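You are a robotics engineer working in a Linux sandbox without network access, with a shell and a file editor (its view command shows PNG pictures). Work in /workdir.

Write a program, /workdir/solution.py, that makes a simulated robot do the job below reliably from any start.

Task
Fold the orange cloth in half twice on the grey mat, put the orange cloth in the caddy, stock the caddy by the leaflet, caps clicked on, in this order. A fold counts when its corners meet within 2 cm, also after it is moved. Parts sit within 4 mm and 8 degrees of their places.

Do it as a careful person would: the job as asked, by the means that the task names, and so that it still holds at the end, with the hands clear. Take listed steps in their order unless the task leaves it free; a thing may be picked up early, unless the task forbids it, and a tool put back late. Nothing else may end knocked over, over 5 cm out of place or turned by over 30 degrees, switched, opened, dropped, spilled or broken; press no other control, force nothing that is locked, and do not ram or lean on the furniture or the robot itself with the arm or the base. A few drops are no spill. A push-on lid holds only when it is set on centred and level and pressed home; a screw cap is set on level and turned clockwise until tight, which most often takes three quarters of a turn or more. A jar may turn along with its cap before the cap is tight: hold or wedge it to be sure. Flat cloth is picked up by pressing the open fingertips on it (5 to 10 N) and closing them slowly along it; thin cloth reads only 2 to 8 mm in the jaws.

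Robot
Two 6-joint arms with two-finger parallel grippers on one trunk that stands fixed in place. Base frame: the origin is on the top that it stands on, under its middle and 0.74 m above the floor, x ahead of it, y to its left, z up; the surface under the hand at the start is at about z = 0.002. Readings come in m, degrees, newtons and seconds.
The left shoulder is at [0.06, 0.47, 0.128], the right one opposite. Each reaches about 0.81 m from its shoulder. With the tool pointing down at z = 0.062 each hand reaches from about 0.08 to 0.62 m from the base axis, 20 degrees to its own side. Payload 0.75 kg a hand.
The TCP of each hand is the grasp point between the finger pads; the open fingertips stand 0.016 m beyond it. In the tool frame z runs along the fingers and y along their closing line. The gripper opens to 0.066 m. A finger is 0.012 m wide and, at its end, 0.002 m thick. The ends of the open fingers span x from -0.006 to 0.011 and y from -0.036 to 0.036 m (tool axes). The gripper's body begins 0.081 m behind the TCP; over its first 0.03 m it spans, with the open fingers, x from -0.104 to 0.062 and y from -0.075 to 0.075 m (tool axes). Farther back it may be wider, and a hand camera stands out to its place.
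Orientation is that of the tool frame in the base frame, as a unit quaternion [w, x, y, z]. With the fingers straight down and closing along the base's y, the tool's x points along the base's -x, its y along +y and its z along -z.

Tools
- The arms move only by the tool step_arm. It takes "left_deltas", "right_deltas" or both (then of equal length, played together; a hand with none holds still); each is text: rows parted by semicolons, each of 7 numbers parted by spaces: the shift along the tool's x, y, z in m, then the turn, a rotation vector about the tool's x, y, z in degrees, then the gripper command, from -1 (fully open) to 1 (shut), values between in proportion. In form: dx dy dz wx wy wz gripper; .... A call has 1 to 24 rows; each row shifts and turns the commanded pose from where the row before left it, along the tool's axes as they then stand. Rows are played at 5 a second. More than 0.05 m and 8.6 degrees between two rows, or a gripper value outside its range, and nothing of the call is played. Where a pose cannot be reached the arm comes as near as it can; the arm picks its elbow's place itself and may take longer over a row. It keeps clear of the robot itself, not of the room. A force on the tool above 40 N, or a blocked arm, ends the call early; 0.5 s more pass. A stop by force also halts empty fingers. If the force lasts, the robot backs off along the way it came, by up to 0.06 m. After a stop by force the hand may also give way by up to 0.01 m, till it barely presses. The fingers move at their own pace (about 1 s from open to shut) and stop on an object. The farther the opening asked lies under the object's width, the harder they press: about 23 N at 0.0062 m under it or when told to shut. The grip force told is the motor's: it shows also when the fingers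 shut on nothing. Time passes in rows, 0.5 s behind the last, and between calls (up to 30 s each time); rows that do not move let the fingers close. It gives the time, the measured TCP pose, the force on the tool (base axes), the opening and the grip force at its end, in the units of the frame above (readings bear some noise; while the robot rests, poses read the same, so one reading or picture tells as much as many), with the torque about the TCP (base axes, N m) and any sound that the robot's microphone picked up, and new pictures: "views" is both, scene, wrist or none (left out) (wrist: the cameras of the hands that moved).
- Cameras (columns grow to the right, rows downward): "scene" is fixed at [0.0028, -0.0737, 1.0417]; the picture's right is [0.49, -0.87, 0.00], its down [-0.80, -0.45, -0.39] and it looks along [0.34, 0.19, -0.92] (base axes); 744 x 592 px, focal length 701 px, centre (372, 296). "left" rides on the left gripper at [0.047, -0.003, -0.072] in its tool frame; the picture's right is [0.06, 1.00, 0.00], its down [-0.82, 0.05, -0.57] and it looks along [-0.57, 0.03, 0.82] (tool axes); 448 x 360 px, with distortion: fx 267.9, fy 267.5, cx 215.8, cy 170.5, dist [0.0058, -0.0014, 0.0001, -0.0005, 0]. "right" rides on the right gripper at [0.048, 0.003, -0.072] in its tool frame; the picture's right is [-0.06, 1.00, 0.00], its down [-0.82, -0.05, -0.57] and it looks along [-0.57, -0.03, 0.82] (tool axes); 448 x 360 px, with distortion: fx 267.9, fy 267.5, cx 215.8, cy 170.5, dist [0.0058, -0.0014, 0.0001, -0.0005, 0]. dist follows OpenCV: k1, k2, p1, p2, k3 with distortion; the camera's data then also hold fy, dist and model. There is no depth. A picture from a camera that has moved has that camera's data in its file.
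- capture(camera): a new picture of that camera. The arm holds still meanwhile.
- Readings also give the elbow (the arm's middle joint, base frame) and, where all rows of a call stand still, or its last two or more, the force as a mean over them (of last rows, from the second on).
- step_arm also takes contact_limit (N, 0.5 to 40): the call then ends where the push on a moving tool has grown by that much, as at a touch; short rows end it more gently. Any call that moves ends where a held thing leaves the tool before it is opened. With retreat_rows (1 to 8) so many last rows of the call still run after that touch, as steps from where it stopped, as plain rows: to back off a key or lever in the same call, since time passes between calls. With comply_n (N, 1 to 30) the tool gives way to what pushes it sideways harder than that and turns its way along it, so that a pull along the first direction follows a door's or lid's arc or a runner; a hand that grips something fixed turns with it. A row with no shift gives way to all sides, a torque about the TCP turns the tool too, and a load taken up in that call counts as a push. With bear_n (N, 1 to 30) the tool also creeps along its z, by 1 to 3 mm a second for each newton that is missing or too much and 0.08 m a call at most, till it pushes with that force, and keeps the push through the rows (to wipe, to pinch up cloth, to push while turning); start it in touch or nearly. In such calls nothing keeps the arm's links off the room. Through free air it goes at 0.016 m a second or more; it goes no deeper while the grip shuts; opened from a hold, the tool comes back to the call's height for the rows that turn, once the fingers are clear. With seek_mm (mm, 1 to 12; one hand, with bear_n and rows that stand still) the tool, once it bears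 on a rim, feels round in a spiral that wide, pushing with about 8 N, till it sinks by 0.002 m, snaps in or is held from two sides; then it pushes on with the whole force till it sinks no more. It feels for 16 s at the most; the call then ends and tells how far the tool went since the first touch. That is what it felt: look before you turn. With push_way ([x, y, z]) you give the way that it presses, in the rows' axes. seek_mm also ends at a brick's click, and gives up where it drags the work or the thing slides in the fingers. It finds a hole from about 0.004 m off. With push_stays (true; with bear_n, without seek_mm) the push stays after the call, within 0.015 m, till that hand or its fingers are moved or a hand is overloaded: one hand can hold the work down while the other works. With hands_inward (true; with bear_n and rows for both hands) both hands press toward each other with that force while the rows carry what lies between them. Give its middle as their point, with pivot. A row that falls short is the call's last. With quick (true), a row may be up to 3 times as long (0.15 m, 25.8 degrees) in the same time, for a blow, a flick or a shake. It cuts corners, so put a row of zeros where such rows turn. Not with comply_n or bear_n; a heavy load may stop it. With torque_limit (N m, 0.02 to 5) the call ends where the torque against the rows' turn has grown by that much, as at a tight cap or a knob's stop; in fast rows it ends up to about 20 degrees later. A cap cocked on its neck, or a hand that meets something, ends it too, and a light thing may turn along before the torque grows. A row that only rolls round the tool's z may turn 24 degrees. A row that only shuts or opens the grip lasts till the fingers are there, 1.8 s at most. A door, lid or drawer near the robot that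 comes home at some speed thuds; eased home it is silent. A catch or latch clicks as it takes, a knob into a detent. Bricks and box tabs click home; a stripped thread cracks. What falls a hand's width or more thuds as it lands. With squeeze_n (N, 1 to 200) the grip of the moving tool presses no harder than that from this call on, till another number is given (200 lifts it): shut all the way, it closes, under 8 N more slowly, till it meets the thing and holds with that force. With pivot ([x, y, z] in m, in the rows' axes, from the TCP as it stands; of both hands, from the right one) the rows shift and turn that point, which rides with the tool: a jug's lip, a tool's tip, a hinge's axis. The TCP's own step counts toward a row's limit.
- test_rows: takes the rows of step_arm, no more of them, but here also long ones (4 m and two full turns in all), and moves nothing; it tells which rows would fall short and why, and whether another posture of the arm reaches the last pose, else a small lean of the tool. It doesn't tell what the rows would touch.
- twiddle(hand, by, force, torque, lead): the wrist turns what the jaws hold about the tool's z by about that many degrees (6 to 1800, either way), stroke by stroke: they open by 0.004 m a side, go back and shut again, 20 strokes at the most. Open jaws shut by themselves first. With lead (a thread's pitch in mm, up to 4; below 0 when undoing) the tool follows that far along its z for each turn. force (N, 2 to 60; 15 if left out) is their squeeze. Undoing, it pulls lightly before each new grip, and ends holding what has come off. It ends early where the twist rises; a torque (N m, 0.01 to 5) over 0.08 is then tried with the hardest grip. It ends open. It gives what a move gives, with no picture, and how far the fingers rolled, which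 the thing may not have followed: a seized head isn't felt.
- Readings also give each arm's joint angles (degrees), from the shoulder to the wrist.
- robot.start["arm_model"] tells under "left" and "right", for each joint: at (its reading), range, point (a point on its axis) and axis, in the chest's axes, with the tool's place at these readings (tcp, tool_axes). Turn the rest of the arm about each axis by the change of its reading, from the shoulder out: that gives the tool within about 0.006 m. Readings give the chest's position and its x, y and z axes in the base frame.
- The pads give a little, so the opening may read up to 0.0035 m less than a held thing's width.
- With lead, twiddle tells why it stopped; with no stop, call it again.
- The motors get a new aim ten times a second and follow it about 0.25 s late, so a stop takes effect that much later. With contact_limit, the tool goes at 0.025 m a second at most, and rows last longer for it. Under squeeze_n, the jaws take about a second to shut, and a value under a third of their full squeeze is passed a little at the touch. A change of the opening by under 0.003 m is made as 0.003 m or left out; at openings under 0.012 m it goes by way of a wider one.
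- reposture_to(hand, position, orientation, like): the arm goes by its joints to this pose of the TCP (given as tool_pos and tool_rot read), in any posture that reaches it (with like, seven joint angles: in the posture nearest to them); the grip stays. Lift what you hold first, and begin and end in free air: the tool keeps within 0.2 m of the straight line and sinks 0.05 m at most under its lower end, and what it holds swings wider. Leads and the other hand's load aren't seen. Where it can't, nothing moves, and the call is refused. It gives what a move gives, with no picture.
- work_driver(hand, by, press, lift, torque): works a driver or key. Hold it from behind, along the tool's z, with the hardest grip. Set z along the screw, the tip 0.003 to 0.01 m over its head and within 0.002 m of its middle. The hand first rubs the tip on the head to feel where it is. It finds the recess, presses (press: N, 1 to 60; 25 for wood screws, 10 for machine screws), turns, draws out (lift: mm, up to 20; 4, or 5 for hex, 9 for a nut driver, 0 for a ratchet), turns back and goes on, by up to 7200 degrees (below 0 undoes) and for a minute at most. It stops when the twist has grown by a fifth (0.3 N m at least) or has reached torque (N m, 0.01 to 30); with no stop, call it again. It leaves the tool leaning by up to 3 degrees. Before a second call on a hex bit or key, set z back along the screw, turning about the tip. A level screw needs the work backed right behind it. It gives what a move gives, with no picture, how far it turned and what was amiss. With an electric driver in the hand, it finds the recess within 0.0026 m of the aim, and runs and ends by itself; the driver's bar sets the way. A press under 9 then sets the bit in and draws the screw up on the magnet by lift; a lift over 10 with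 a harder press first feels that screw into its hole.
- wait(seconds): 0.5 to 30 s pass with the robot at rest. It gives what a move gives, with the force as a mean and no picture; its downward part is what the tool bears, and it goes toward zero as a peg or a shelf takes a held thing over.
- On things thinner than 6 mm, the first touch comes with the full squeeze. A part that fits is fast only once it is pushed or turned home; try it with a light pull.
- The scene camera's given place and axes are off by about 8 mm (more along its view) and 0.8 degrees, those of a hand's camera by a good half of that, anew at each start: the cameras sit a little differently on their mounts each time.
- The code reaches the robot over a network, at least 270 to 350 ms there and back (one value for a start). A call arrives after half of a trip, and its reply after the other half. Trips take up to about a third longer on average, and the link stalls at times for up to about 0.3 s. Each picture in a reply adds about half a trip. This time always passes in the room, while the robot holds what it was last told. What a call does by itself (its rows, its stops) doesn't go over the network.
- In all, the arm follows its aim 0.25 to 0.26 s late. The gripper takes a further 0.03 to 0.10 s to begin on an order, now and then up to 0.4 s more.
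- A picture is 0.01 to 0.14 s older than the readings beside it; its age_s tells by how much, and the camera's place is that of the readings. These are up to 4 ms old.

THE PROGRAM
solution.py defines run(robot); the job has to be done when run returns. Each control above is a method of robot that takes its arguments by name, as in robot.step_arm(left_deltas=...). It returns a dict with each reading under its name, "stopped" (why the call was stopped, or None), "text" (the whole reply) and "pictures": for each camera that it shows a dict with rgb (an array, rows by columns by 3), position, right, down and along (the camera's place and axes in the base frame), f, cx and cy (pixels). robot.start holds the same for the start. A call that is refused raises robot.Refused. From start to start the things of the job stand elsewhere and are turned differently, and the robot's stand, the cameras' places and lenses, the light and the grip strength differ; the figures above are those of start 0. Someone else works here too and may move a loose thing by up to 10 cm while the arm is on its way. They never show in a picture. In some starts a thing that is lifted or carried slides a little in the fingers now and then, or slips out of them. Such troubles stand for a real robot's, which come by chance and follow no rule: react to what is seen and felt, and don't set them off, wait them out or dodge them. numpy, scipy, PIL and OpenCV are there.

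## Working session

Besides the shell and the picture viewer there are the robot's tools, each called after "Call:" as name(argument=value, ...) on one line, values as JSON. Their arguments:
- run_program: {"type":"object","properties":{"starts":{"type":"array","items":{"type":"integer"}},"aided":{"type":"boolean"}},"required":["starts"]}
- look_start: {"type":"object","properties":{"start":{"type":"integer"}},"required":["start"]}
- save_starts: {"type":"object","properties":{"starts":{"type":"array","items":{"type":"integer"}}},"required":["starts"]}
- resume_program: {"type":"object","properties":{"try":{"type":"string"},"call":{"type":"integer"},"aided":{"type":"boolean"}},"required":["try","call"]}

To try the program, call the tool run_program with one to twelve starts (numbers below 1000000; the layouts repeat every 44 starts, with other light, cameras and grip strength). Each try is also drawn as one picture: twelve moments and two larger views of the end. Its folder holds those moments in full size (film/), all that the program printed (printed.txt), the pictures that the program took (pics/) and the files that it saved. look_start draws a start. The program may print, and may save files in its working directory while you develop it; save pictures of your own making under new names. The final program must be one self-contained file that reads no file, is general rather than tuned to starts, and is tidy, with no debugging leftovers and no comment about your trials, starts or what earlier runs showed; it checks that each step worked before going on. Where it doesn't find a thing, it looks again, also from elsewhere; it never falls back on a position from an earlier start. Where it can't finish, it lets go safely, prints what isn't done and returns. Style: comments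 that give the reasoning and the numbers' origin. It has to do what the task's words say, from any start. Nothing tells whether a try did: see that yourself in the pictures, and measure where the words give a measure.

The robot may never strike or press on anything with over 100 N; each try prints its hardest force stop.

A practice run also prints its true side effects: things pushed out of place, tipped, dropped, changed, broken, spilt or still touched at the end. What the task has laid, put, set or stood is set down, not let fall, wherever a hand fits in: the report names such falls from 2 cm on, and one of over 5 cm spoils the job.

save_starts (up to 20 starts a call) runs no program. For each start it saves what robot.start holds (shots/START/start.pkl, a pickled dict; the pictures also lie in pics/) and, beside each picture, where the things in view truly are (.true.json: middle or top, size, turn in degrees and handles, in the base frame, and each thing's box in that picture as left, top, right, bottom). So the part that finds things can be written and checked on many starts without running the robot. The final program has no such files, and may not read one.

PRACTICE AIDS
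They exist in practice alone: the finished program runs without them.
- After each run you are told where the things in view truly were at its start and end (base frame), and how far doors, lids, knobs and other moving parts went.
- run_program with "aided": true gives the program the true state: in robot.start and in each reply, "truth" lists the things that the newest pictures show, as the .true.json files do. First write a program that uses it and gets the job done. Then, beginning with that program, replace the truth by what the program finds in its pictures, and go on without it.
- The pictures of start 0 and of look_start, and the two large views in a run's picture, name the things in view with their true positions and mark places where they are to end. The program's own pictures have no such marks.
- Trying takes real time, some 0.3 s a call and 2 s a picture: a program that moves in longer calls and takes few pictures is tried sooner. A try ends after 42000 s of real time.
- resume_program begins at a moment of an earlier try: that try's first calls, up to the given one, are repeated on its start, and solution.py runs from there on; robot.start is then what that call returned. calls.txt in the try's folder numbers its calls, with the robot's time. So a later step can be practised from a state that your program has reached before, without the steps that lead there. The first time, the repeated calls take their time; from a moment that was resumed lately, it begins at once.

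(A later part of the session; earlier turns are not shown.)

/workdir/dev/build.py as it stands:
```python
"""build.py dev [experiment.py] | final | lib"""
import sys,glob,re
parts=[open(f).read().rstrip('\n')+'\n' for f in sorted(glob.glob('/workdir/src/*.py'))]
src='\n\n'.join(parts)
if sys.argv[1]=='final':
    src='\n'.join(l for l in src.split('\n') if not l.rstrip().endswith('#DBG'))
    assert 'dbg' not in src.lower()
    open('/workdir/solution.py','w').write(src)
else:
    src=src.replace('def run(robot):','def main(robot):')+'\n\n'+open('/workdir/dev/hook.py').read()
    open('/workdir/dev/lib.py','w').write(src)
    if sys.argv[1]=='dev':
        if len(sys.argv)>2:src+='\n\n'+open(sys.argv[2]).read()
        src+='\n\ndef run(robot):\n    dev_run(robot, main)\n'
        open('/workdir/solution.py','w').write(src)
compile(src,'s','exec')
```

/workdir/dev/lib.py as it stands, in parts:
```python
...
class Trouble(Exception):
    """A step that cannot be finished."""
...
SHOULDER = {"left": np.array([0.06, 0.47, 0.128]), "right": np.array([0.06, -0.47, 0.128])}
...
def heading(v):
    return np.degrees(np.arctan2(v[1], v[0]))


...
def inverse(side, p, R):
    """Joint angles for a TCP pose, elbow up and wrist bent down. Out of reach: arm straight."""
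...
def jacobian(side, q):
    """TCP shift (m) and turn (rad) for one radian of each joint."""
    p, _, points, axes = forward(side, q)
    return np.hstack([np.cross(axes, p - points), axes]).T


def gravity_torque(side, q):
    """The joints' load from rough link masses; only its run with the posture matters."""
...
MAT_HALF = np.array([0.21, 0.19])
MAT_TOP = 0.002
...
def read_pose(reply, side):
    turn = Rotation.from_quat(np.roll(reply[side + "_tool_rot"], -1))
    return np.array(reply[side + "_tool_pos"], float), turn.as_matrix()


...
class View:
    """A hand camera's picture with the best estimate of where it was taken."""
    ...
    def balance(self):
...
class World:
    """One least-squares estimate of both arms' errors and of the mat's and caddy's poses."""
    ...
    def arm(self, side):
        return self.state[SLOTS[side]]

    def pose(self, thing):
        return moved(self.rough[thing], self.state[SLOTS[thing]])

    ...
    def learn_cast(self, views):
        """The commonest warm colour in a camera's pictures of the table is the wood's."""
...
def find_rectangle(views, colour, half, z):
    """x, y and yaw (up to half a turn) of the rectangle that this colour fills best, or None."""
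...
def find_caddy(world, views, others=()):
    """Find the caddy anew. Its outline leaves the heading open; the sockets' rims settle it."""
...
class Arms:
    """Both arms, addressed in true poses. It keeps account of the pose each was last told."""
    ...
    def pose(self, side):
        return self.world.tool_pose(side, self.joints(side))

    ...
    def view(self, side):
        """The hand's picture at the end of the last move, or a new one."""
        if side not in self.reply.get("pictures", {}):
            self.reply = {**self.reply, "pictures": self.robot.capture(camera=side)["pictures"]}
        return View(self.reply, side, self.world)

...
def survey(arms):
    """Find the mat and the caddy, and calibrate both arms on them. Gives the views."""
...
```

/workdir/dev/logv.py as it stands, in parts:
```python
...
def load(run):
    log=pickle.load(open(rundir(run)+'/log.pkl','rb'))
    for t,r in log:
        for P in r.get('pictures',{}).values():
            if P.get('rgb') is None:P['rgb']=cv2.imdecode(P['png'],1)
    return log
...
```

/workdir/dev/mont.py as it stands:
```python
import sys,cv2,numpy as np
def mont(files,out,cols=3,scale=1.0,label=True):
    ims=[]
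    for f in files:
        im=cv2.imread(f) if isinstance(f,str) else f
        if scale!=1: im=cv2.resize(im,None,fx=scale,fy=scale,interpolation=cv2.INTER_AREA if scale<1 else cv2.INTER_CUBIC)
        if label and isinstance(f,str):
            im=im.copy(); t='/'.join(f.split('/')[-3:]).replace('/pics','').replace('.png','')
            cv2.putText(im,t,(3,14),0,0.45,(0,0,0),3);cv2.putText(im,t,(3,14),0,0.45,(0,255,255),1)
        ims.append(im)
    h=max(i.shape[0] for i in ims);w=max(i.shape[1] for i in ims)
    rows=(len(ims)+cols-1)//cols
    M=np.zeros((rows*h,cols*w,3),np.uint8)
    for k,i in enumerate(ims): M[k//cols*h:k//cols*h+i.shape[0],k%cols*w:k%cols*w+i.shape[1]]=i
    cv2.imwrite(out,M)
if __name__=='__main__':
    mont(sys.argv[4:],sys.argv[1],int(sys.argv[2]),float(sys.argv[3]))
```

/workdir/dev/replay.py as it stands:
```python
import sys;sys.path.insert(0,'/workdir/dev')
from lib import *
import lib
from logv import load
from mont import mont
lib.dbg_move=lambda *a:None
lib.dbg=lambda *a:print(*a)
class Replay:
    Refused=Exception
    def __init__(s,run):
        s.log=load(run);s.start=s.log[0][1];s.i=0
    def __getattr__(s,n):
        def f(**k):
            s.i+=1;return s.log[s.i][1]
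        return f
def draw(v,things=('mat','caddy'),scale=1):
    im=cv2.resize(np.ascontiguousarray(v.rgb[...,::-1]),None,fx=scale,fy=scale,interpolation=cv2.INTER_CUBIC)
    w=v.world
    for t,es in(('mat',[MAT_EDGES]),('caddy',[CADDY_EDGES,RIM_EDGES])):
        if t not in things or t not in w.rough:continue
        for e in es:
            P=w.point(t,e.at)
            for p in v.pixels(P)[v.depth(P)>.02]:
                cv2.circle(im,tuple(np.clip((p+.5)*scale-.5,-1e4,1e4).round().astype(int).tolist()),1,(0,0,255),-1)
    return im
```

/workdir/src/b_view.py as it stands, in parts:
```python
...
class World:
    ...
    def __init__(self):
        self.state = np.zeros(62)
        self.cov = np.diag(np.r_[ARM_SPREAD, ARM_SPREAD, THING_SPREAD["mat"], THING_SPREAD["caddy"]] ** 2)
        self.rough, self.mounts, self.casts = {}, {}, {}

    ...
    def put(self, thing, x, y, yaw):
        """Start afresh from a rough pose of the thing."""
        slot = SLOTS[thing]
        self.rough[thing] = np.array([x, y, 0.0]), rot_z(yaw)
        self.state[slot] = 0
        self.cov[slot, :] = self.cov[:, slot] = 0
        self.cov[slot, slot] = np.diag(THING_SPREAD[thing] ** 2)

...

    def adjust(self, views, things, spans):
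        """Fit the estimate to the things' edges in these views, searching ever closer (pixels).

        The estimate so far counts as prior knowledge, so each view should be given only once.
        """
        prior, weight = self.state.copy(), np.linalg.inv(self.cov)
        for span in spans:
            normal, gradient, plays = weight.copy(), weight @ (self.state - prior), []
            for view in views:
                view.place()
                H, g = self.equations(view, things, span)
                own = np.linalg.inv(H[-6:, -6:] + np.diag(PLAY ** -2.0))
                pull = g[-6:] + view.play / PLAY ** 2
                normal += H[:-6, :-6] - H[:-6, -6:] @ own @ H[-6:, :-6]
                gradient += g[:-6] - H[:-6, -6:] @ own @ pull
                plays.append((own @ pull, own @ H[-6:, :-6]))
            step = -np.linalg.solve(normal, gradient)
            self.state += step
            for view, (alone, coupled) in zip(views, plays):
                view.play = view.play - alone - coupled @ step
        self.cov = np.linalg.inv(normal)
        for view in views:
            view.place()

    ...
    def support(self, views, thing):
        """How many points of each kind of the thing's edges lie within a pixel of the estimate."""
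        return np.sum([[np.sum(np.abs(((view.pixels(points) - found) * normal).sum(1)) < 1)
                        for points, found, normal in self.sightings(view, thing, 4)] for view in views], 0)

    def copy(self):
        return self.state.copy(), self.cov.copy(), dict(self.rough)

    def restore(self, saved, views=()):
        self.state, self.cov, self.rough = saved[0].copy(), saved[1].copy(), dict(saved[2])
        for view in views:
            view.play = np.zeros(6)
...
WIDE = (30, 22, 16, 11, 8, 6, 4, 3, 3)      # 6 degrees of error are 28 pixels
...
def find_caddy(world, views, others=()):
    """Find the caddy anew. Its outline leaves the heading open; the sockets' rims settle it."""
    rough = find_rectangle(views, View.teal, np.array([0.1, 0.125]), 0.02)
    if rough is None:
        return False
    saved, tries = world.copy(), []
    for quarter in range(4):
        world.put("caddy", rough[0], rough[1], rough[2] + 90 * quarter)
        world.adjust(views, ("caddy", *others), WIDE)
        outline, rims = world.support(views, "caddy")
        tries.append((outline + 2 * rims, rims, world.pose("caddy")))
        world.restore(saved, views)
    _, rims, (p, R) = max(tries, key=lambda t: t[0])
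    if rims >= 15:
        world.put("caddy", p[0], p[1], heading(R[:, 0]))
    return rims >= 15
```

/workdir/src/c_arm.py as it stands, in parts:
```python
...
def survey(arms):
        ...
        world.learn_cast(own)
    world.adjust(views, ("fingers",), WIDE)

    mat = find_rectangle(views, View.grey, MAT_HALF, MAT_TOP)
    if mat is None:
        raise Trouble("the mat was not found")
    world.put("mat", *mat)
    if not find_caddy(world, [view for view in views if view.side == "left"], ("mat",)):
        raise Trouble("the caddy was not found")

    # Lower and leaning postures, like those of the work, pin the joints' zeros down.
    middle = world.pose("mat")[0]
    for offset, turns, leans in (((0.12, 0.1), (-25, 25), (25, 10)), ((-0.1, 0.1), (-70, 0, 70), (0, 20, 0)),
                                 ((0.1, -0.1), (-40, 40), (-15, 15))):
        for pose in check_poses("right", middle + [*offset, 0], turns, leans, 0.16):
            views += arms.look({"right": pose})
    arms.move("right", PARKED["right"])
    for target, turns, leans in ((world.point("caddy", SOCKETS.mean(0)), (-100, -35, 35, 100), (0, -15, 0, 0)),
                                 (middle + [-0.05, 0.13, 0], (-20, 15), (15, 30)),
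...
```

```bash
cd /workdir/dev; cat > t2.py <<'E'
from replay import *
r=Replay(sys.argv[1]);w=World();arms=Arms(r,w)
old=World.equations
def eq(s,view,things,span):
    if view is V[0] if V else False:
        print(span,things,[np.round(s.pose(t)[0],3) for t in s.rough],[round(heading(s.pose(t)[1][:,0]),1) for t in s.rough],np.round(s.arm('left')[:6],1),np.round(s.arm('left')[12:15],1),np.round(s.arm('right')[12:15],1))
    return old(s,view,things,span)
V=[]
oa=World.adjust
def adj(s,views,things,spans):
    V[:]=views;return oa(s,views,things,spans)
World.equations=eq;World.adjust=adj
views=survey(arms)
mont([draw(v) for v in views if v.side=='right'],'/workdir/dev/v/a.png',4,1)
E
python t2.py 005_start14
```

```text
30 ('fingers',) [] [] [0. 0. 0. 0. 0. 0.] [0. 0. 0.] [0. 0. 0.]
22 ('fingers',) [] [] [0. 0. 0. 0. 0. 0.] [0. 0. 0.] [0. 0. 0.]
16 ('fingers',) [] [] [0. 0. 0. 0. 0. 0.] [0. 0. 0.] [0. 0. 0.]
11 ('fingers',) [] [] [0. 0. 0. 0. 0. 0.] [0. 0. 0.] [0. 0. 0.]
8 ('fingers',) [] [] [0. 0. 0. 0. 0. 0.] [0. 0. 0.] [0. 0. 0.]
6 ('fingers',) [] [] [0. 0. 0. 0. 0. 0.] [0. 0. 0.] [0. 0. 0.]
4 ('fingers',) [] [] [0. 0. 0. 0. 0. 0.] [0. 0. 0.] [0. 0. 0.]
3 ('fingers',) [] [] [0. 0. 0. 0. 0. 0.] [0. 0. 0.] [0. 0. 0.]
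3 ('fingers',) [] [] [0. 0. 0. 0. 0. 0.] [0. 0. 0.] [0. 0. 0.]
30 ('caddy', 'mat') [array([ 0.4  , -0.155,  0.   ]), array([0.415, 0.15 , 0.   ])] [np.float64(90.0), np.float64(177.0)] [0. 0. 0. 0. 0. 0.] [0. 0. 0.] [0. 0. 0.]
22 ('caddy', 'mat') [array([ 0.39 , -0.143, -0.   ]), array([0.408, 0.129, 0.   ])] [np.float64(89.2), np.float64(175.9)] [ 0.6 -0.2  0.  -2.6 -1.4  1.6] [ 0.6  0.1 -1.1] [0. 0. 0.]
16 ('caddy', 'mat') [array([ 0.385, -0.15 , -0.   ]), array([0.404, 0.121, 0.   ])] [np.float64(89.6), np.float64(175.4)] [ 1.1  0.2 -0.2 -4.  -1.3  2.2] [ 1.   0.2 -0.2] [0. 0. 0.]
11 ('caddy', 'mat') [array([ 0.383, -0.152, -0.   ]), array([0.402, 0.119, 0.001])] [np.float64(89.8), np.float64(175.3)] [ 1.2  0.1 -0.1 -4.5 -1.4  2.5] [ 1.2  0.3 -0.3] [0. 0. 0.]
8 ('caddy', 'mat') [array([ 0.382, -0.153, -0.   ]), array([0.401, 0.119, 0.001])] [np.float64(89.8), np.float64(175.2)] [ 1.2  0.2 -0.1 -4.5 -1.3  2.5] [1.3 0.3 0.2] [0. 0. 0.]
6 ('caddy', 'mat') [array([ 0.382, -0.153, -0.   ]), array([0.401, 0.119, 0.001])] [np.float64(89.8), np.float64(175.2)] [ 1.2  0.2 -0.1 -4.5 -1.3  2.5] [1.3 0.3 0.8] [0. 0. 0.]
4 ('caddy', 'mat') [array([ 0.382, -0.153, -0.   ]), array([0.401, 0.119, 0.001])] [np.float64(89.8), np.float64(175.1)] [ 1.2  0.3 -0.1 -4.5 -1.3  2.5] [1.3 0.3 1.3] [0. 0. 0.]
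3 ('caddy', 'mat') [array([ 0.382, -0.153, -0.   ]), array([0.401, 0.119, 0.001])] [np.float64(89.8), np.float64(175.1)] [ 1.2  0.3 -0.1 -4.5 -1.3  2.5] [1.3 0.3 1.7] [0. 0. 0.]
3 ('caddy', 'mat') [array([ 0.382, -0.153, -0.   ]), array([0.401, 0.119, 0.001])] [np.float64(89.8), np.float64(175.1)] [ 1.2  0.3 -0.1 -4.5 -1.3  2.5] [1.3 0.3 1.7] [0. 0. 0.]
30 ('caddy', 'mat') [array([ 0.4  , -0.155,  0.   ]), array([0.415, 0.15 , 0.   ])] [np.float64(90.0), np.float64(-93.0)] [0. 0. 0. 0. 0. 0.] [0. 0. 0.] [0. 0. 0.]
22 ('caddy', 'mat') [array([ 0.402, -0.128, -0.   ]), array([0.423, 0.144, 0.   ])] [np.float64(88.5), np.float64(-92.5)] [-0.4 -0.4  0.   0.  -0.9  0.7] [-0.4 -0.2  0.7] [0. 0. 0.]
16 ('caddy', 'mat') [array([ 0.403, -0.131, -0.   ]), array([0.426, 0.141, 0.   ])] [np.float64(88.3), np.float64(-92.3)] [-0.4 -0.4 -0.  -0.1 -1.4  1.3] [-0.5 -0.2  0.6] [0. 0. 0.]
11 ('caddy', 'mat') [array([ 0.402, -0.134, -0.   ]), array([0.427, 0.14 , 0.   ])] [np.float64(88.1), np.float64(-92.1)] [-0.3 -0.3 -0.  -0.3 -1.7  1.9] [-0.5 -0.1  0.3] [0. 0. 0.]
8 ('caddy', 'mat') [array([ 0.399, -0.14 , -0.   ]), array([0.427, 0.137, 0.   ])] [np.float64(87.9), np.float64(-91.9)] [-0.1 -0.1 -0.1 -0.6 -2.1  2.5] [-0.4 -0.  -0. ] [0. 0. 0.]
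6 ('caddy', 'mat') [array([ 0.397, -0.145, -0.   ]), array([0.427, 0.132, 0.   ])] [np.float64(87.8), np.float64(-92.2)] [ 0.2  0.2 -0.1 -1.1 -2.6  3.1] [-0.3  0.1  0.2] [0. 0. 0.]
4 ('caddy', 'mat') [array([ 0.395, -0.148, -0.   ]), array([0.426, 0.129, 0.   ])] [np.float64(87.7), np.float64(-92.3)] [ 0.3  0.3 -0.1 -1.5 -2.9  3.5] [-0.2  0.1  0.3] [0. 0. 0.]
3 ('caddy', 'mat') [array([ 0.394, -0.15 , -0.   ]), array([0.426, 0.128, 0.   ])] [np.float64(87.8), np.float64(-92.4)] [ 0.4  0.4  0.  -1.7 -3.2  3.7] [-0.2  0.2  0.9] [0. 0. 0.]
3 ('caddy', 'mat') [array([ 0.393, -0.151, -0.   ]), array([0.425, 0.127, 0.   ])] [np.float64(87.8), np.float64(-92.3)] [ 0.5  0.3  0.1 -1.8 -3.3  3.8] [-0.1  0.2  1.1] [0. 0. 0.]
30 ('caddy', 'mat') [array([ 0.4  , -0.155,  0.   ]), array([0.415, 0.15 , 0.   ])] [np.float64(90.0), np.float64(-3.0)] [0. 0. 0. 0. 0. 0.] [0. 0. 0.] [0. 0. 0.]
22 ('caddy', 'mat') [array([ 0.389, -0.133, -0.   ]), array([0.409, 0.134, 0.   ])] [np.float64(88.5), np.float64(-4.1)] [ 0.4  0.1  0.  -1.7 -0.9  1.6] [ 0.7 -0.1 -0.4] [0. 0. 0.]
16 ('caddy', 'mat') [array([ 0.387, -0.138, -0.   ]), array([0.407, 0.127, 0.001])] [np.float64(88.6), np.float64(-4.7)] [ 0.7  0.   0.2 -2.6 -1.5  2.1] [ 0.8  0.1 -0.6] [0. 0. 0.]
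11 ('caddy', 'mat') [array([ 0.387, -0.143, -0.   ]), array([0.406, 0.123, 0.001])] [np.float64(88.8), np.float64(-5.1)] [ 0.9 -0.   0.4 -3.2 -2.1  2.5] [ 0.9  0.1 -1.5] [0. 0. 0.]
8 ('caddy', 'mat') [array([ 0.387, -0.146, -0.   ]), array([0.406, 0.12 , 0.001])] [np.float64(89.0), np.float64(-5.2)] [ 1.  -0.1  0.5 -3.5 -2.6  2.6] [ 0.9  0.2 -2.3] [0. 0. 0.]
6 ('caddy', 'mat') [array([ 0.388, -0.148, -0.   ]), array([0.406, 0.118, 0.002])] [np.float64(89.1), np.float64(-5.3)] [ 1.  -0.1  0.6 -3.7 -2.9  2.6] [ 0.8  0.2 -3. ] [0. 0. 0.]
4 ('caddy', 'mat') [array([ 0.388, -0.149, -0.   ]), array([0.406, 0.118, 0.002])] [np.float64(89.2), np.float64(-5.3)] [ 1.  -0.1  0.6 -3.7 -3.   2.6] [ 0.8  0.3 -3.4] [0. 0. 0.]
3 ('caddy', 'mat') [array([ 0.388, -0.149, -0.   ]), array([0.406, 0.118, 0.002])] [np.float64(89.3), np.float64(-5.2)] [ 1.  -0.   0.6 -3.7 -2.9  2.6] [ 0.9  0.3 -3.4] [0. 0. 0.]
3 ('caddy', 'mat') [array([ 0.388, -0.149, -0.   ]), array([0.406, 0.118, 0.002])] [np.float64(89.3), np.float64(-5.2)] [ 1.   0.   0.5 -3.7 -2.8  2.6] [ 0.9  0.3 -3.4] [0. 0. 0.]
30 ('caddy', 'mat') [array([ 0.4  , -0.155,  0.   ]), array([0.415, 0.15 , 0.   ])] [np.float64(90.0), np.float64(87.0)] [0. 0. 0. 0. 0. 0.] [0. 0. 0.] [0. 0. 0.]
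22 ('caddy', 'mat') [array([ 0.403, -0.123, -0.   ]), array([0.426, 0.147, 0.   ])] [np.float64(88.0), np.float64(85.8)] [-0.5 -1.1 -0.3  1.   0.5  1.2] [-0.6 -0.3  0.8] [0. 0. 0.]
16 ('caddy', 'mat') [array([ 0.4  , -0.129,  0.   ]), array([ 0.427,  0.137, -0.   ])] [np.float64(88.3), np.float64(86.1)] [-0.2 -0.8 -0.6  0.3  0.5  1.9] [-0.5 -0.1  1.6] [0. 0. 0.]
11 ('caddy', 'mat') [array([ 0.397, -0.133,  0.   ]), array([ 0.426,  0.132, -0.   ])] [np.float64(88.4), np.float64(87.3)] [-0.  -0.9 -0.7 -0.4  0.6  2.3] [-0.3 -0.   1.8] [0. 0. 0.]
8 ('caddy', 'mat') [array([ 0.394, -0.136,  0.   ]), array([ 0.425,  0.128, -0.001])] [np.float64(88.4), np.float64(88.3)] [ 0.1 -1.  -0.8 -0.8  0.8  2.5] [-0.2  0.   1.3] [0. 0. 0.]
6 ('caddy', 'mat') [array([ 0.392, -0.137,  0.   ]), array([ 0.423,  0.126, -0.001])] [np.float64(88.3), np.float64(88.9)] [ 0.2 -1.2 -0.7 -1.1  0.9  2.7] [0.  0.1 0.7] [0. 0. 0.]
4 ('caddy', 'mat') [array([ 0.389, -0.138,  0.   ]), array([ 0.422,  0.124, -0.001])] [np.float64(88.2), np.float64(89.2)] [ 0.4 -1.3 -0.6 -1.4  0.9  2.8] [ 0.2  0.1 -0.1] [0. 0. 0.]
3 ('caddy', 'mat') [array([ 0.387, -0.139,  0.   ]), array([ 0.421,  0.123, -0.001])] [np.float64(88.1), np.float64(89.4)] [ 0.5 -1.4 -0.5 -1.7  0.7  3. ] [ 0.3  0.1 -0.9] [0. 0. 0.]
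3 ('caddy', 'mat') [array([ 0.386, -0.14 ,  0.   ]), array([ 0.42 ,  0.121, -0.001])] [np.float64(88.1), np.float64(89.6)] [ 0.6 -1.5 -0.3 -1.9  0.6  3.1] [ 0.4  0.1 -1.5] [0. 0. 0.]
30 ('mat', 'caddy') [array([ 0.4  , -0.155,  0.   ]), array([0.401, 0.119, 0.   ])] [np.float64(90.0), np.float64(175.1)] [0. 0. 0. 0. 0. 0.] [0. 0. 0.] [0. 0. 0.]
22 ('mat', 'caddy') [array([ 0.386, -0.155, -0.   ]), array([0.4  , 0.117, 0.001])] [np.float64(89.4), np.float64(176.0)] [ 0.3 -0.3 -0.1 -1.5 -0.2  1.3] [-1.   5.6 -3.2] [ 1.6 -5.5  1.3]
16 ('mat', 'caddy') [array([ 0.38 , -0.155, -0.   ]), array([0.399, 0.116, 0.001])] [np.float64(89.5), np.float64(175.7)] [ 0.8 -0.3 -0.2 -2.8 -0.4  2.2] [-0.9 10.3 -4.1] [  1.8 -10.2  -0.1]
11 ('mat', 'caddy') [array([ 0.379, -0.157, -0.   ]), array([0.4  , 0.115, 0.002])] [np.float64(89.4), np.float64(175.4)] [ 1.1  0.2 -0.5 -3.5 -0.8  2.7] [-0.7 11.7 -1.5] [  1.6 -11.6  -0.8]
8 ('mat', 'caddy') [array([ 0.379, -0.158, -0.   ]), array([0.4  , 0.113, 0.002])] [np.float64(89.4), np.float64(175.1)] [ 1.2  0.6 -0.8 -3.9 -1.2  3.1] [-0.7 12.8  0.6] [  1.6 -12.7  -1.1]
6 ('mat', 'caddy') [array([ 0.379, -0.159, -0.   ]), array([0.4  , 0.113, 0.002])] [np.float64(89.3), np.float64(174.9)] [ 1.2  0.8 -1.  -4.1 -1.3  3.2] [-0.7 13.2  1.6] [  1.6 -13.1  -1.2]
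4 ('mat', 'caddy') [array([ 0.378, -0.159, -0.   ]), array([0.4  , 0.112, 0.003])] [np.float64(89.3), np.float64(174.9)] [ 1.3  0.8 -1.1 -4.1 -1.2  3.2] [-0.7 13.2  2.1] [  1.6 -13.1  -1.1]
3 ('mat', 'caddy') [array([ 0.378, -0.159, -0.   ]), array([0.401, 0.113, 0.003])] [np.float64(89.3), np.float64(174.8)] [ 1.3  0.8 -1.1 -4.2 -1.3  3.3] [-0.6 13.   2.7] [  1.5 -12.9  -1.1]
3 ('mat', 'caddy') [array([ 0.378, -0.159, -0.   ]), array([0.401, 0.113, 0.003])] [np.float64(89.3), np.float64(174.7)] [ 1.4  1.  -1.1 -4.2 -1.3  3.3] [-0.6 12.8  3.2] [  1.5 -12.7  -1.2]
```

View /workdir/dev/v/a.png

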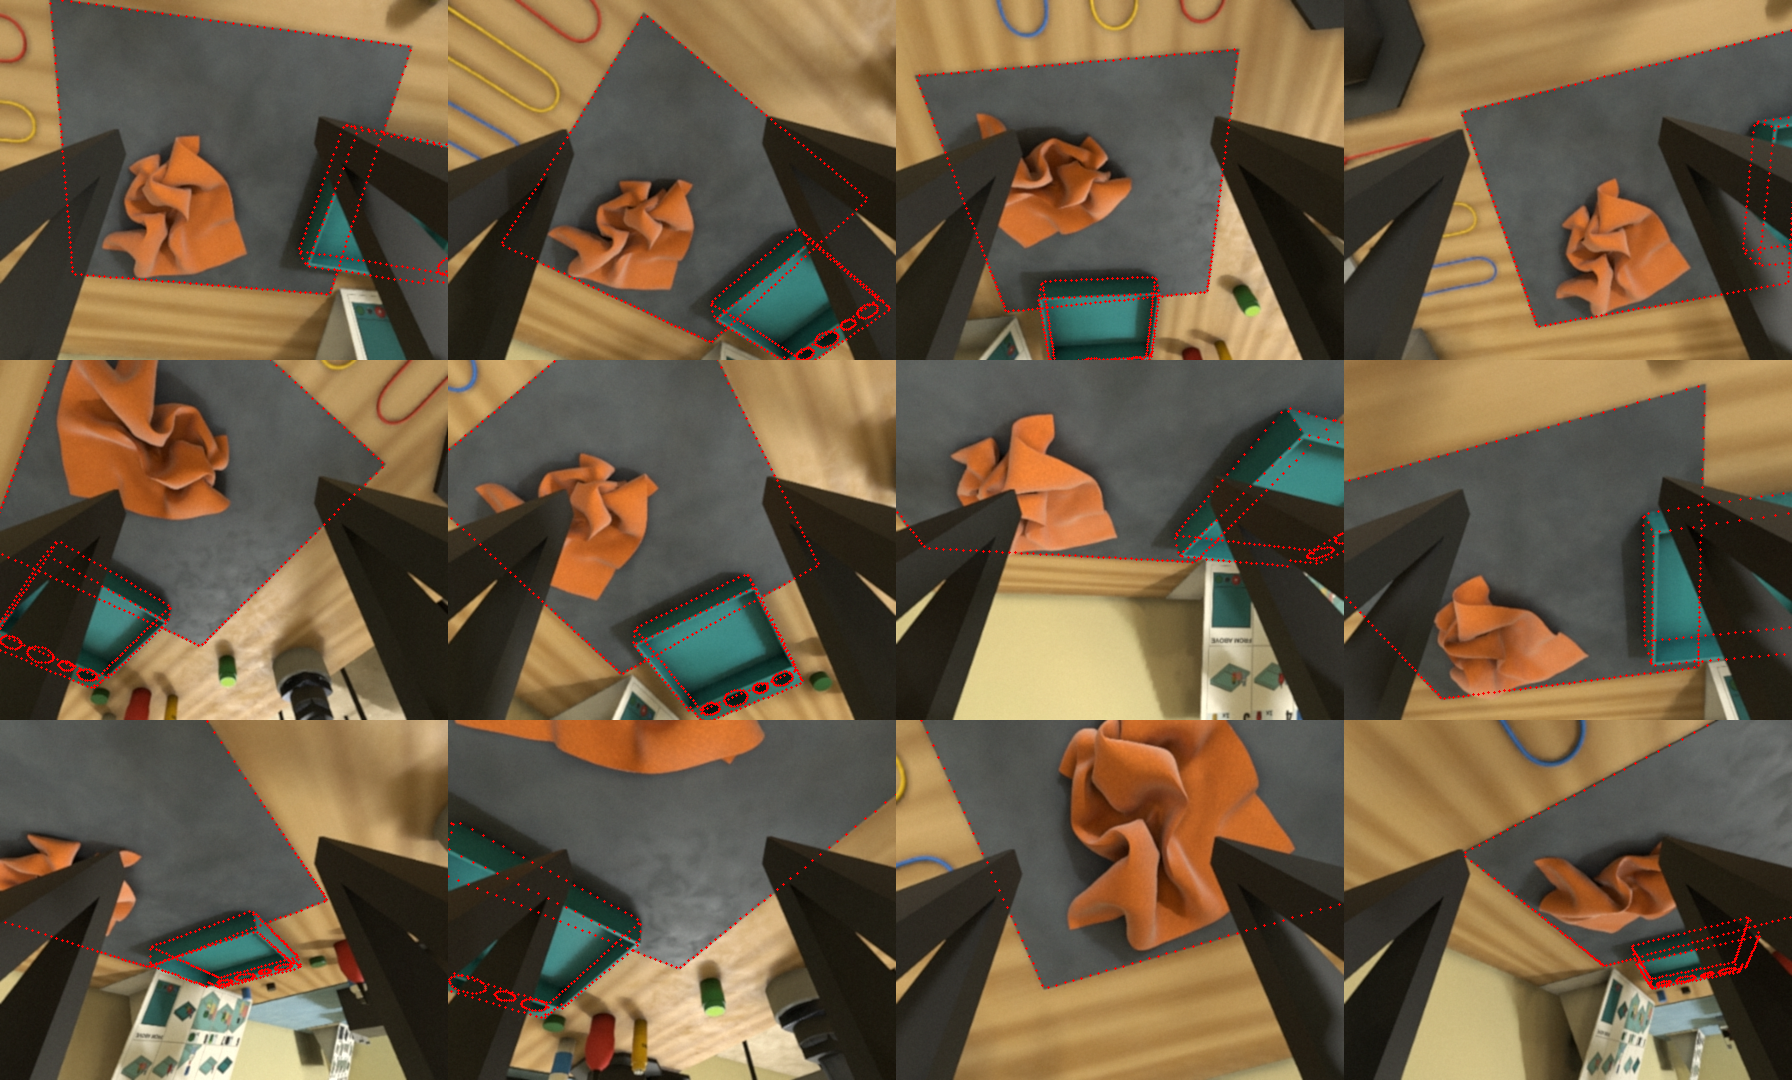

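```bash
cd /workdir; python - <<'E'
s=open('src/b_view.py').read()
s=s.replace('''        self.state = np.zeros(62)
        self.cov =''','''        self.state, self.prior = np.zeros(62), np.zeros(62)
        self.cov =''')
s=s.replace('''        self.state[slot] = 0
''','''        self.state[slot] = self.prior[slot] = 0
''')
s=s.replace('''    def adjust(self, views, things, spans):
        """Fit the estimate to the things' edges in these views, searching ever closer (pixels).

        The estimate so far counts as prior knowledge, so each view should be given only once.
        """
        prior, weight = self.state.copy(), np.linalg.inv(self.cov)
        for span in spans:
            normal, gradient, plays = weight.copy(), weight @ (self.state - prior), []
''','''    def adjust(self, views, things, spans, keep=True):
        """Fit the estimate to the things' edges in these views, searching ever closer (pixels).

        With keep the result becomes the prior knowledge, so a view should be kept only once.
        """
        weight = np.linalg.inv(self.cov)
        for span in spans:
            normal, gradient, plays = weight.copy(), weight @ (self.state - self.prior), []
''')
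s=s.replace('''        self.cov = np.linalg.inv(normal)
''','''        if keep:
            self.prior, self.cov = self.state.copy(), np.linalg.inv(normal)
''')
s=s.replace('''        return self.state.copy(), self.cov.copy(), dict(self.rough)

    def restore(self, saved, views=()):
        self.state, self.cov, self.rough = saved[0].copy(), saved[1].copy(), dict(saved[2])
''','''        return [part.copy() for part in (self.state, self.prior, self.cov, self.rough)]

    def restore(self, saved, views=()):
        self.state, self.prior, self.cov, self.rough = (part.copy() for part in saved)
''')
s=s.replace('''        world.adjust(views, ("caddy", *others), WIDE)
        outline, rims = world.support(views, "caddy")
        tries.append((outline + 2 * rims, rims, world.pose("caddy")))
        world.restore(saved, views)
    _, rims, (p, R) = max(tries, key=lambda t: t[0])
    if rims >= 15:
        world.put("caddy", p[0], p[1], heading(R[:, 0]))
    return rims >= 15''','''        world.adjust(views, ("caddy", *others), WIDE, keep=False)
        outline, rims = world.support(views, "caddy")
        tries.append((outline + 2 * rims, rims, world.copy()))
        world.restore(saved, views)
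    _, rims, best = max(tries, key=lambda t: t[0])
    if rims >= 15:
        world.restore(best, views)
    return rims >= 15''')
open('src/b_view.py','w').write(s)
s=open('src/c_arm.py').read()
s=s.replace('''        raise Trouble("the caddy was not found")
''','''        raise Trouble("the caddy was not found")
    world.adjust(views, ("mat", "caddy"), WIDE, keep=False)
''')
open('src/c_arm.py','w').write(s)
E
python dev/build.py lib; cd dev; cat > t2.py <<'E'
from replay import *
for run in sys.argv[1:]:
    r=Replay(run);w=World();arms=Arms(r,w)
    views=survey(arms)
    for s in SHOULDER:print(s,np.round(w.arm(s),1))
    for t,n in(('mat','grey mat'),('caddy','teal cleaning caddy')):
        T=[x for x in r.start['truth'] if x['name']==n][0]
        print(t,w.pose(t)[0],heading(w.pose(t)[1][:,0]),T.get('top',T.get('centre')),T['yaw'])
    print([(int(w.support([v],'mat')[0]),*w.support([v],'caddy').tolist()) for v in views])
E
python t2.py 005_start0 005_start1 005_start14
```

```text
left [ 0.5  0.7 -0.5  0.3  3.   1.4  0.  -0.  -0.   0.2  0.2  0.   1.8  1.1 -0.3 -0.1 -0.2  0.  -6.2 -4.1  5.8  0.1  0.4 -0.  -0.6]
right [ 0.4  0.4 -0.4 -0.9  0.5  0.6  0.  -0.   0.1 -0.3  0.1  0.  -0.8 -1.2  1.1 -0.1  0.   0.  -1.9 -1.3  1.8  0.1  0.4  0.2 -0.9]
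mat [ 0.3736 -0.1952 -0.    ] 90.22425636327681 [0.375, -0.195, 0.002] -90.0
caddy [0.4117 0.1519 0.0012] -89.66552476431491 [0.415, 0.15, 0.017] -90.0
[(0, 18, 35), (106, 15, 0), (7, 72, 61), (104, 27, 0), (52, 74, 96), (136, 46, 30), (34, 53, 96), (126, 0, 0), (0, 12, 0), (97, 38, 85), (20, 64, 96), (80, 70, 90), (55, 26, 4), (51, 46, 0), (114, 15, 0), (81, 77, 94), (39, 29, 37), (45, 0, 0), (86, 56, 0), (47, 40, 96), (47, 60, 94), (46, 67, 96), (7, 36, 92), (130, 24, 62), (61, 50, 87), (45, 69, 96)]Traceback (most recent call last):
  File "/workdir/dev/t2.py", line 4, in <module>
    views=survey(arms)
  File "/workdir/dev/lib.py", line 772, in survey
    views += arms.look({"right": pose})
             ~~~~~~~~~^^^^^^^^^^^^^^^^^
  File "/workdir/dev/lib.py", line 719, in look
    return [self.view(side) for side in poses]
            ~~~~~~~~~^^^^^^
  File "/workdir/dev/lib.py", line 715, in view
    return View(self.reply, side, self.world)
  File "/workdir/dev/lib.py", line 265, in __init__
    picture = reply["pictures"][side]
              ~~~~~~~~~~~~~~~~~^^^^^^
KeyError: 'right'
```

```bash
cd /workdir/dev; cat >> replay.py <<'E'
def offline_survey(run,last=None):
    log=load(run);w=World()
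    allv=[]
    for i,(t,r) in enumerate(log):
        if i==0 or (t not in('','survey')):continue
        if last and i>last:break
        allv+=[View(r,s,w) for s in SHOULDER if s in r.get('pictures',{})]
    views=allv[:12]
    for side in SHOULDER:
        own = [view for view in views if view.side == side]
        w.mounts[side] = (np.mean([v.given_mount[0] for v in own], 0),Rotation.from_matrix([v.given_mount[1] for v in own]).mean().as_matrix())
        w.learn_cast(own)
    w.adjust(views, ("fingers",), WIDE)
    w.put("mat", *find_rectangle(views, View.grey, MAT_HALF, MAT_TOP))
    assert find_caddy(w, [view for view in views if view.side == "left"], ("mat",))
    w.adjust(views, ("mat", "caddy"), WIDE, keep=False)
    for v in allv:v.balance()
    w.adjust(allv, ("mat", "caddy"), WIDE)
    return log,w,allv
E
cat > t2.py <<'E'
from replay import *
for run in sys.argv[1:]:
    log,w,views=offline_survey(run)
    for s in SHOULDER:print(s,np.round(w.arm(s),1))
    for t,n in(('mat','grey mat'),('caddy','teal cleaning caddy')):
        T=[x for x in log[0][1]['truth'] if x['name']==n][0]
        print(t,w.pose(t)[0],heading(w.pose(t)[1][:,0]),T.get('top',T.get('centre')),T['yaw'])
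    print([(int(w.support([v],'mat')[0]),*w.support([v],'caddy').tolist()) for v in views])
E
python t2.py 005_start1 005_start14
```

```text
left [ 0.1  0.4  0.2 -1.3 -1.1 -1.9  0.  -0.  -0.1  0.1 -0.  -0.   0.2  1.5  1.2 -0.1 -0.1  0.   9.3 -4.1 -5.9 -0.5 -0.3 -0.  -1.4]
right [ 0.7 -0.1  0.  -3.4  0.4  0.6  0.  -0.  -0.   0.1  0.2  0.  -0.9 -1.3  0.4 -0.   0.1  0.  -2.7 -1.   2.7  0.3 -0.7 -0.4 -0.7]Traceback (most recent call last):
  File "/workdir/dev/t2.py", line 6, in <module>
    T=[x for x in log[0][1]['truth'] if x['name']==n][0]
      ~~~~~~~~~~~~~~~~~~~~~~~~~~~~~~~~~~~~~~~~~~~~~~~^^^
IndexError: list index out of range
```

```bash
cd /workdir/dev; sed -i "s/T=\[x for x in log\[0\]\[1\]\['truth'\] if/T=[x for _,r in log for x in r['truth'] if/" t2.py; python t2.py 005_start1 005_start14 | cut -c1-260
```

```text
left [ 0.1  0.4  0.2 -1.3 -1.1 -1.9  0.  -0.  -0.1  0.1 -0.  -0.   0.2  1.5  1.2 -0.1 -0.1  0.   9.3 -4.1 -5.9 -0.5 -0.3 -0.  -1.4]
right [ 0.7 -0.1  0.  -3.4  0.4  0.6  0.  -0.  -0.   0.1  0.2  0.  -0.9 -1.3  0.4 -0.   0.1  0.  -2.7 -1.   2.7  0.3 -0.7 -0.4 -0.7]
mat [ 0.3766 -0.0492 -0.    ] 89.68581127407758 [0.375, -0.045, 0.002] -90.0
caddy [0.4264 0.2784 0.0023] 177.57275270630714 [0.423, 0.281, 0.018] 178.0
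[(5, 53, 96), (83, 0, 0), (22, 69, 55), (96, 13, 0), (96, 39, 76), (88, 0, 0), (82, 45, 33), (87, 0, 0), (7, 30, 58), (116, 14, 0), (52, 77, 88), (86, 43, 0), (31, 37, 0), (35, 59, 50), (49, 91, 45), (44, 0, 0), (81, 88, 40), (11, 52, 96), (0, 51, 96), (0, 47,
left [ 1.   0.3 -0.3 -4.5 -1.2  2.5  0.   0.  -0.  -0.1  0.2 -0.  -0.2  5.   0.8 -0.2  0.1  0.  -3.2  0.6 -2.2  0.2  0.  -0.1 -1. ]
right [-1.6  0.  -0.6  3.5  2.2 -0.8  0.  -0.  -0.1  0.   0.1  0.   1.8 -4.8 -0.6  0.3  0.3 -0.  -2.7 -0.2  7.   0.3 -0.3  0.3 -0.9]
mat [ 0.3768 -0.148  -0.    ] 89.65450026047529 [0.375, -0.145, 0.002] -90.0
caddy [0.3975 0.1238 0.0023] 174.89941757389204 [0.394, 0.126, 0.018] 175.0
[(0, 26, 26), (113, 22, 0), (21, 75, 96), (80, 46, 25), (77, 69, 63), (115, 67, 0), (64, 46, 81), (116, 0, 0), (0, 9, 77), (87, 38, 12), (51, 30, 83), (67, 82, 51), (25, 33, 0), (85, 35, 0), (57, 82, 46), (30, 32, 7), (42, 0, 0), (78, 49, 25), (22, 46, 96), (1
```

```bash
cd /workdir/dev; cat > fr.py <<'E'
from replay import *
for run in sys.argv[1:]:
  log=load(run)
  for s in SHOULDER:
    E=[];T=[];D=[];G=[]
    for t,r in log:
        if s not in r.get('_passed',{}):continue
        P=r['_passed'][s];q=inverse(s,*read_pose(r,s));qc=inverse(s,*P[-1])
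        qs=np.array([inverse(s,*p) for p in P]);d=np.diff(qs,axis=0)
        last=[next((x for x in d[::-1,j] if abs(x)>.05),0) for j in range(6)]
        E.append(qc-q);T.append(jacobian(s,q).T@np.r_[r[s+'_contact_force'],r[s+'_torque']]);D.append(last);G.append(gravity_torque(s,q))
    E,T,D,G=map(np.array,(E,T,D,G))
    print(run,s)
    for j in range(6):
        A=np.c_[E[:,j],np.ones(len(E)),G[:,j]];x,res,_,_=np.linalg.lstsq(A,T[:,j],rcond=None)
        print(j,'tau~e',np.round(x,3),'res',np.round(np.std(A@x-T[:,j]),3),'| e',np.round(E[:,j],2),)
        print('     d',np.round(D[:,j],1));print('     t',np.round(T[:,j],2))
E
python fr.py 005_start0 | head -40
```

```text
005_start0 left
0 tau~e [-0.159 -0.048  0.   ] res 0.155 | e [-0.05 -0.34 -0.12 -0.24  0.24 -0.05 -0.27 -0.18 -0.04 -0.11 -0.05  0.36  0.52 -0.51 -0.48]
     d [  0.    5.8  -4.3  -0.8   0.2   1.7  -0.3  -2.   -1.6  -1.6  -0.3   1.3 -12.9  22.8   1.3]
     t [-0.18 -0.12  0.18 -0.3   0.04 -0.12  0.12 -0.15  0.09 -0.04  0.25 -0.11 -0.27 -0.04  0.15]
1 tau~e [ 0.155 -0.306  0.131] res 0.229 | e [ 0.03  0.54  0.72  0.33 -0.29 -0.25  0.52  0.61 -0.99 -0.75  0.12 -0.82 -0.21  0.29  0.76]
     d [ 0.   1.1  2.8  1.9 -2.2 -0.3  3.4  3.1 -0.6 -1.5  2.7 -0.8 -0.3 -2.7  5.6]
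     t [ 0.01 -0.44  0.56  0.06 -0.21 -0.15  0.56  0.36  0.28 -0.01  0.53 -0.05 -0.09 -0.35  0.32]
2 tau~e [-2.62   7.743 -3.211] res 0.758 | e [-0.04 -0.23 -1.   -0.36  0.07 -0.   -0.87 -0.97  0.27  0.19 -0.28  0.27 -0.02  0.   -1.17]
     d [ 0.  -0.4 -3.3 -2.7  2.1  0.3 -4.1 -1.6  1.1  1.6 -4.   1.1  0.9  1.3 -7.3]
     t [ 0.28 -0.54  1.7   1.25 -1.44 -1.5   2.02  1.82 -1.66 -1.67  2.11 -1.92 -1.34 -1.28  1.29]
3 tau~e [-0.125  0.01  -0.584] res 0.137 | e [ 0.16  0.73  0.    0.19  0.22  0.29  0.57  0.11  0.11 -0.05 -0.11 -0.42 -0.75  0.29  0.45]
     d [  0.    0.7  -0.8   1.3   0.8  -0.4   0.3  -2.    0.7  -0.7   0.   -0.9   5.8 -15.6   2.5]
     t [-0.09 -0.15  0.3  -0.21  0.2   0.   -0.22 -0.04  0.14 -0.04  0.08 -0.13  0.22 -0.07  0.11]
4 tau~e [ 0.7    0.002 -2.649] res 0.881 | e [ 0.02  0.55  0.21 -0.05  0.1   0.03  0.45  0.14  0.18 -0.11 -0.19 -0.31 -0.1  -0.21  0.52]
     d [ 0.   1.1 -0.2  1.2 -0.5 -0.6  1.4 -1.6  1.1 -1.7  1.3 -0.8  5.1 -3.2  6.1]
     t [ 0.22 -0.17  0.88  1.   -0.57 -0.74  1.06  1.35 -1.47 -1.16  1.29 -1.16 -0.93 -0.44  0.5 ]
5 tau~e [  0.025  -0.    -26.216] res 0.022 | e [-0.01 -0.42 -0.27  0.25  0.49  0.05 -0.18  0.08 -0.29  0.01  0.04  0.3   0.91 -0.57 -0.35]
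     d [  0.    5.9  -4.5   6.8   4.9   3.8  -3.4   3.4  -8.8  -9.3  -7.5   9.4 -18.1  29.1  -3.6]
     t [-0.03 -0.02  0.04  0.02  0.04 -0.   -0.04  0.01  0.01  0.   -0.01  0.01 -0.   -0.04  0.03]
005_start0 right
0 tau~e [ 0.029 -0.09   0.   ] res 0.212 | e [ 0.01  0.18  0.16  0.5   0.44  0.33  0.34  0.13  0.39  0.05 -0.86  0.17  0.26  0.66  1.67]
     d [ 0.  -1.9 -2.2 -1.5  2.  -0.7  1.1  3.9 -4.3  4.2 -3.7 -0.5 -1.  -3.8  3.2]
     t [-0.39 -0.28  0.08 -0.1  -0.02 -0.22 -0.34  0.2   0.33 -0.02 -0.05 -0.06  0.01 -0.45  0.09]
1 tau~e [ 0.297 -0.345  0.169] res 0.288 | e [-0.03 -0.53  0.01  0.61  0.17  0.66 -0.37 -0.24  1.05  0.61  0.55  0.76  0.62 -0.63  0.17]
     d [ 0.  -2.6 -3.2  1.5 -0.3  1.2 -0.1 -0.3  5.1  2.3 -6.   5.3  0.6 -1.3 -2.1]
     t [ 1.1   0.26 -0.01  0.24  0.03  0.86 -0.21  0.06  0.77  0.45 -0.31  0.76  0.22 -0.02  0.6 ]
2 tau~e [-2.307 12.034 -4.895] res 1.195 | e [ 0.12  0.13 -0.04 -0.86 -0.21 -0.79 -0.02  0.13 -1.3  -0.55 -0.28 -0.89 -1.01 -0.5  -1.31]
     d [ 0.   2.2  3.3 -1.6  0.4 -1.4  0.3  4.2 -7.  -3.2  3.5 -7.2 -0.8  1.6 -2. ]
     t [ 1.98 -1.77 -0.96  1.63 -1.33  1.93 -1.57 -1.42  2.19  1.98 -1.57  2.1   1.56 -1.51  0.88]
3 tau~e [-0.158 -0.086  0.433] res 0.123 | e [-0.05 -0.2  -0.53 -0.9  -0.31 -0.93 -0.23  0.02 -0.69  0.06  0.54 -0.67 -0.53 -1.12 -1.48]
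     d [ 0.   1.  -1.5 -1.4  1.6 -1.2  1.3 -5.1  2.4  0.1  1.3 -0.5  0.3  1.4 -2.2]
     t [-0.08 -0.05  0.09  0.22  0.14  0.18 -0.3  -0.12 -0.03 -0.   -0.1   0.05 -0.24 -0.06  0.09]
4 tau~e [-0.259  0.172 -0.974] res 1.027 | e [-0.24  0.32  0.4   0.14  0.13  0.2   0.43  0.09  0.53  0.29  0.73  0.62  0.47 -0.    0.71]
     d [ 0.   1.7  0.2 -1.  -0.8 -0.4  1.1 -5.1  4.6  1.9  0.4  3.9  0.9 -1.2  5.3]
     t [ 1.36 -1.63 -0.73  1.11 -0.84  1.09 -1.09 -0.76  1.13  1.15 -0.8   1.04  0.98 -0.9  -0.13]
5 tau~e [-0.002  0.004 -8.943] res 0.029 | e [-0.    0.22  0.27 -0.09  0.37 -0.25  0.09 -0.17  0.08  0.16 -1.   -0.08  0.32  0.72  1.17]
     d [  0.   -2.9  -7.5  -8.8   9.9  -8.6   9.2  12.9 -11.9  11.8 -11.2  -7.4   6.8 -11.7  10.4]
     t [-0.   -0.03  0.03  0.01  0.01  0.    0.06  0.04 -0.01 -0.03 -0.02  0.04 -0.06  0.   -0.02]
```

```bash
cd /workdir; head -5 runs/005_start0/calls.txt | cut -c1-200; tail -2 runs/005_start0/calls.txt | cut -c1-200; ls runs/005_start0; python - <<'E'
import sys;sys.path.insert(0,'dev')
from logv import load
log=load('005_start0')
for t in log[-1][1]['truth']+log[3][1]['truth']:
    if 'cloth' in t['name']:print(t)
print(log[3][1]['text'])
log=load('004_start0')
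for t,r in log:
    if '_call' in r: print({k:str(v)[:60] for k,v in r['_call'][1].items()},[l for l in r['text'].split('\n') if not l.startswith(('left','right','chest'))][:3])
E
```

```text
1 1.4 s step_arm
2 3.8 s step_arm
3 6.3 s step_arm
4 9.0 s step_arm
5 13.0 s step_arm
22 70.4 s step_arm
23 72.7 s step_arm
calls.txt
dbg.txt
film
film.png
log.pkl
pics
printed.txt
solution.py
state_survey_23.pkl
{'name': 'orange cloth', 'centre': [0.381, -0.173, 0.019], 'corners': [[0.462, -0.253, 0.005], [0.499, -0.151, 0.007], [0.412, -0.032, 0.004], [0.276, -0.209, 0.003]], 'top_z': 0.055, 'own_corners': [[0.276, -0.209, 0.003], [0.348, -0.218, 0.003], [0.462, -0.253, 0.005], [0.412, -0.032, 0.004]], 'lies_open': 0.42}
{'name': 'orange cloth', 'centre': [0.381, -0.173, 0.019], 'corners': [[0.462, -0.253, 0.005], [0.499, -0.151, 0.007], [0.412, -0.032, 0.004], [0.276, -0.209, 0.003]], 'top_z': 0.055, 'own_corners': [[0.276, -0.209, 0.003], [0.348, -0.218, 0.003], [0.462, -0.253, 0.005], [0.412, -0.032, 0.004]], 'lies_open': 0.42}
time_s: 6.3
left_tool_pos: [0.2975, 0.2429, 0.2694]
left_tool_rot: [-0.105, 0.001, 0.994, 0.0]
left_contact_force: [-2.8, 3.7, -3.4]
left_torque: [0.07, 0.05, -0.06]
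left_opening: 0.066
left_grasp_force: 0.0
left_joint angles: [39.1, 0.6, 0.0, 82.3, 8.0, 106.5, 40.6]
left_elbow: [0.1091, 0.4308, 0.427]
right_tool_pos: [0.2502, -0.2984, 0.2696]
right_tool_rot: [-0.097, -0.342, 0.934, -0.03]
right_contact_force: [2.0, 2.4, 1.1]
right_torque: [0.11, -0.13, -0.03]
right_opening: 0.066
right_grasp_force: 0.0
right_joint angles: [41.5, -11.5, 0.0, 95.6, 0.8, 107.7, 1.4]
right_elbow: [0.059, -0.4708, 0.4339]
left joints allow a turn about the tool's z of: [210.0, -130.0]
right joints allow a turn about the tool's z of: [170.0, -170.0]
chest position: [0.0002, 0.0, 0.1281]
chest axes: [[1.0, 0.0, 0.0], [0.0, 1.0, 0.0], [0.0, 0.0, 1.0]]
```

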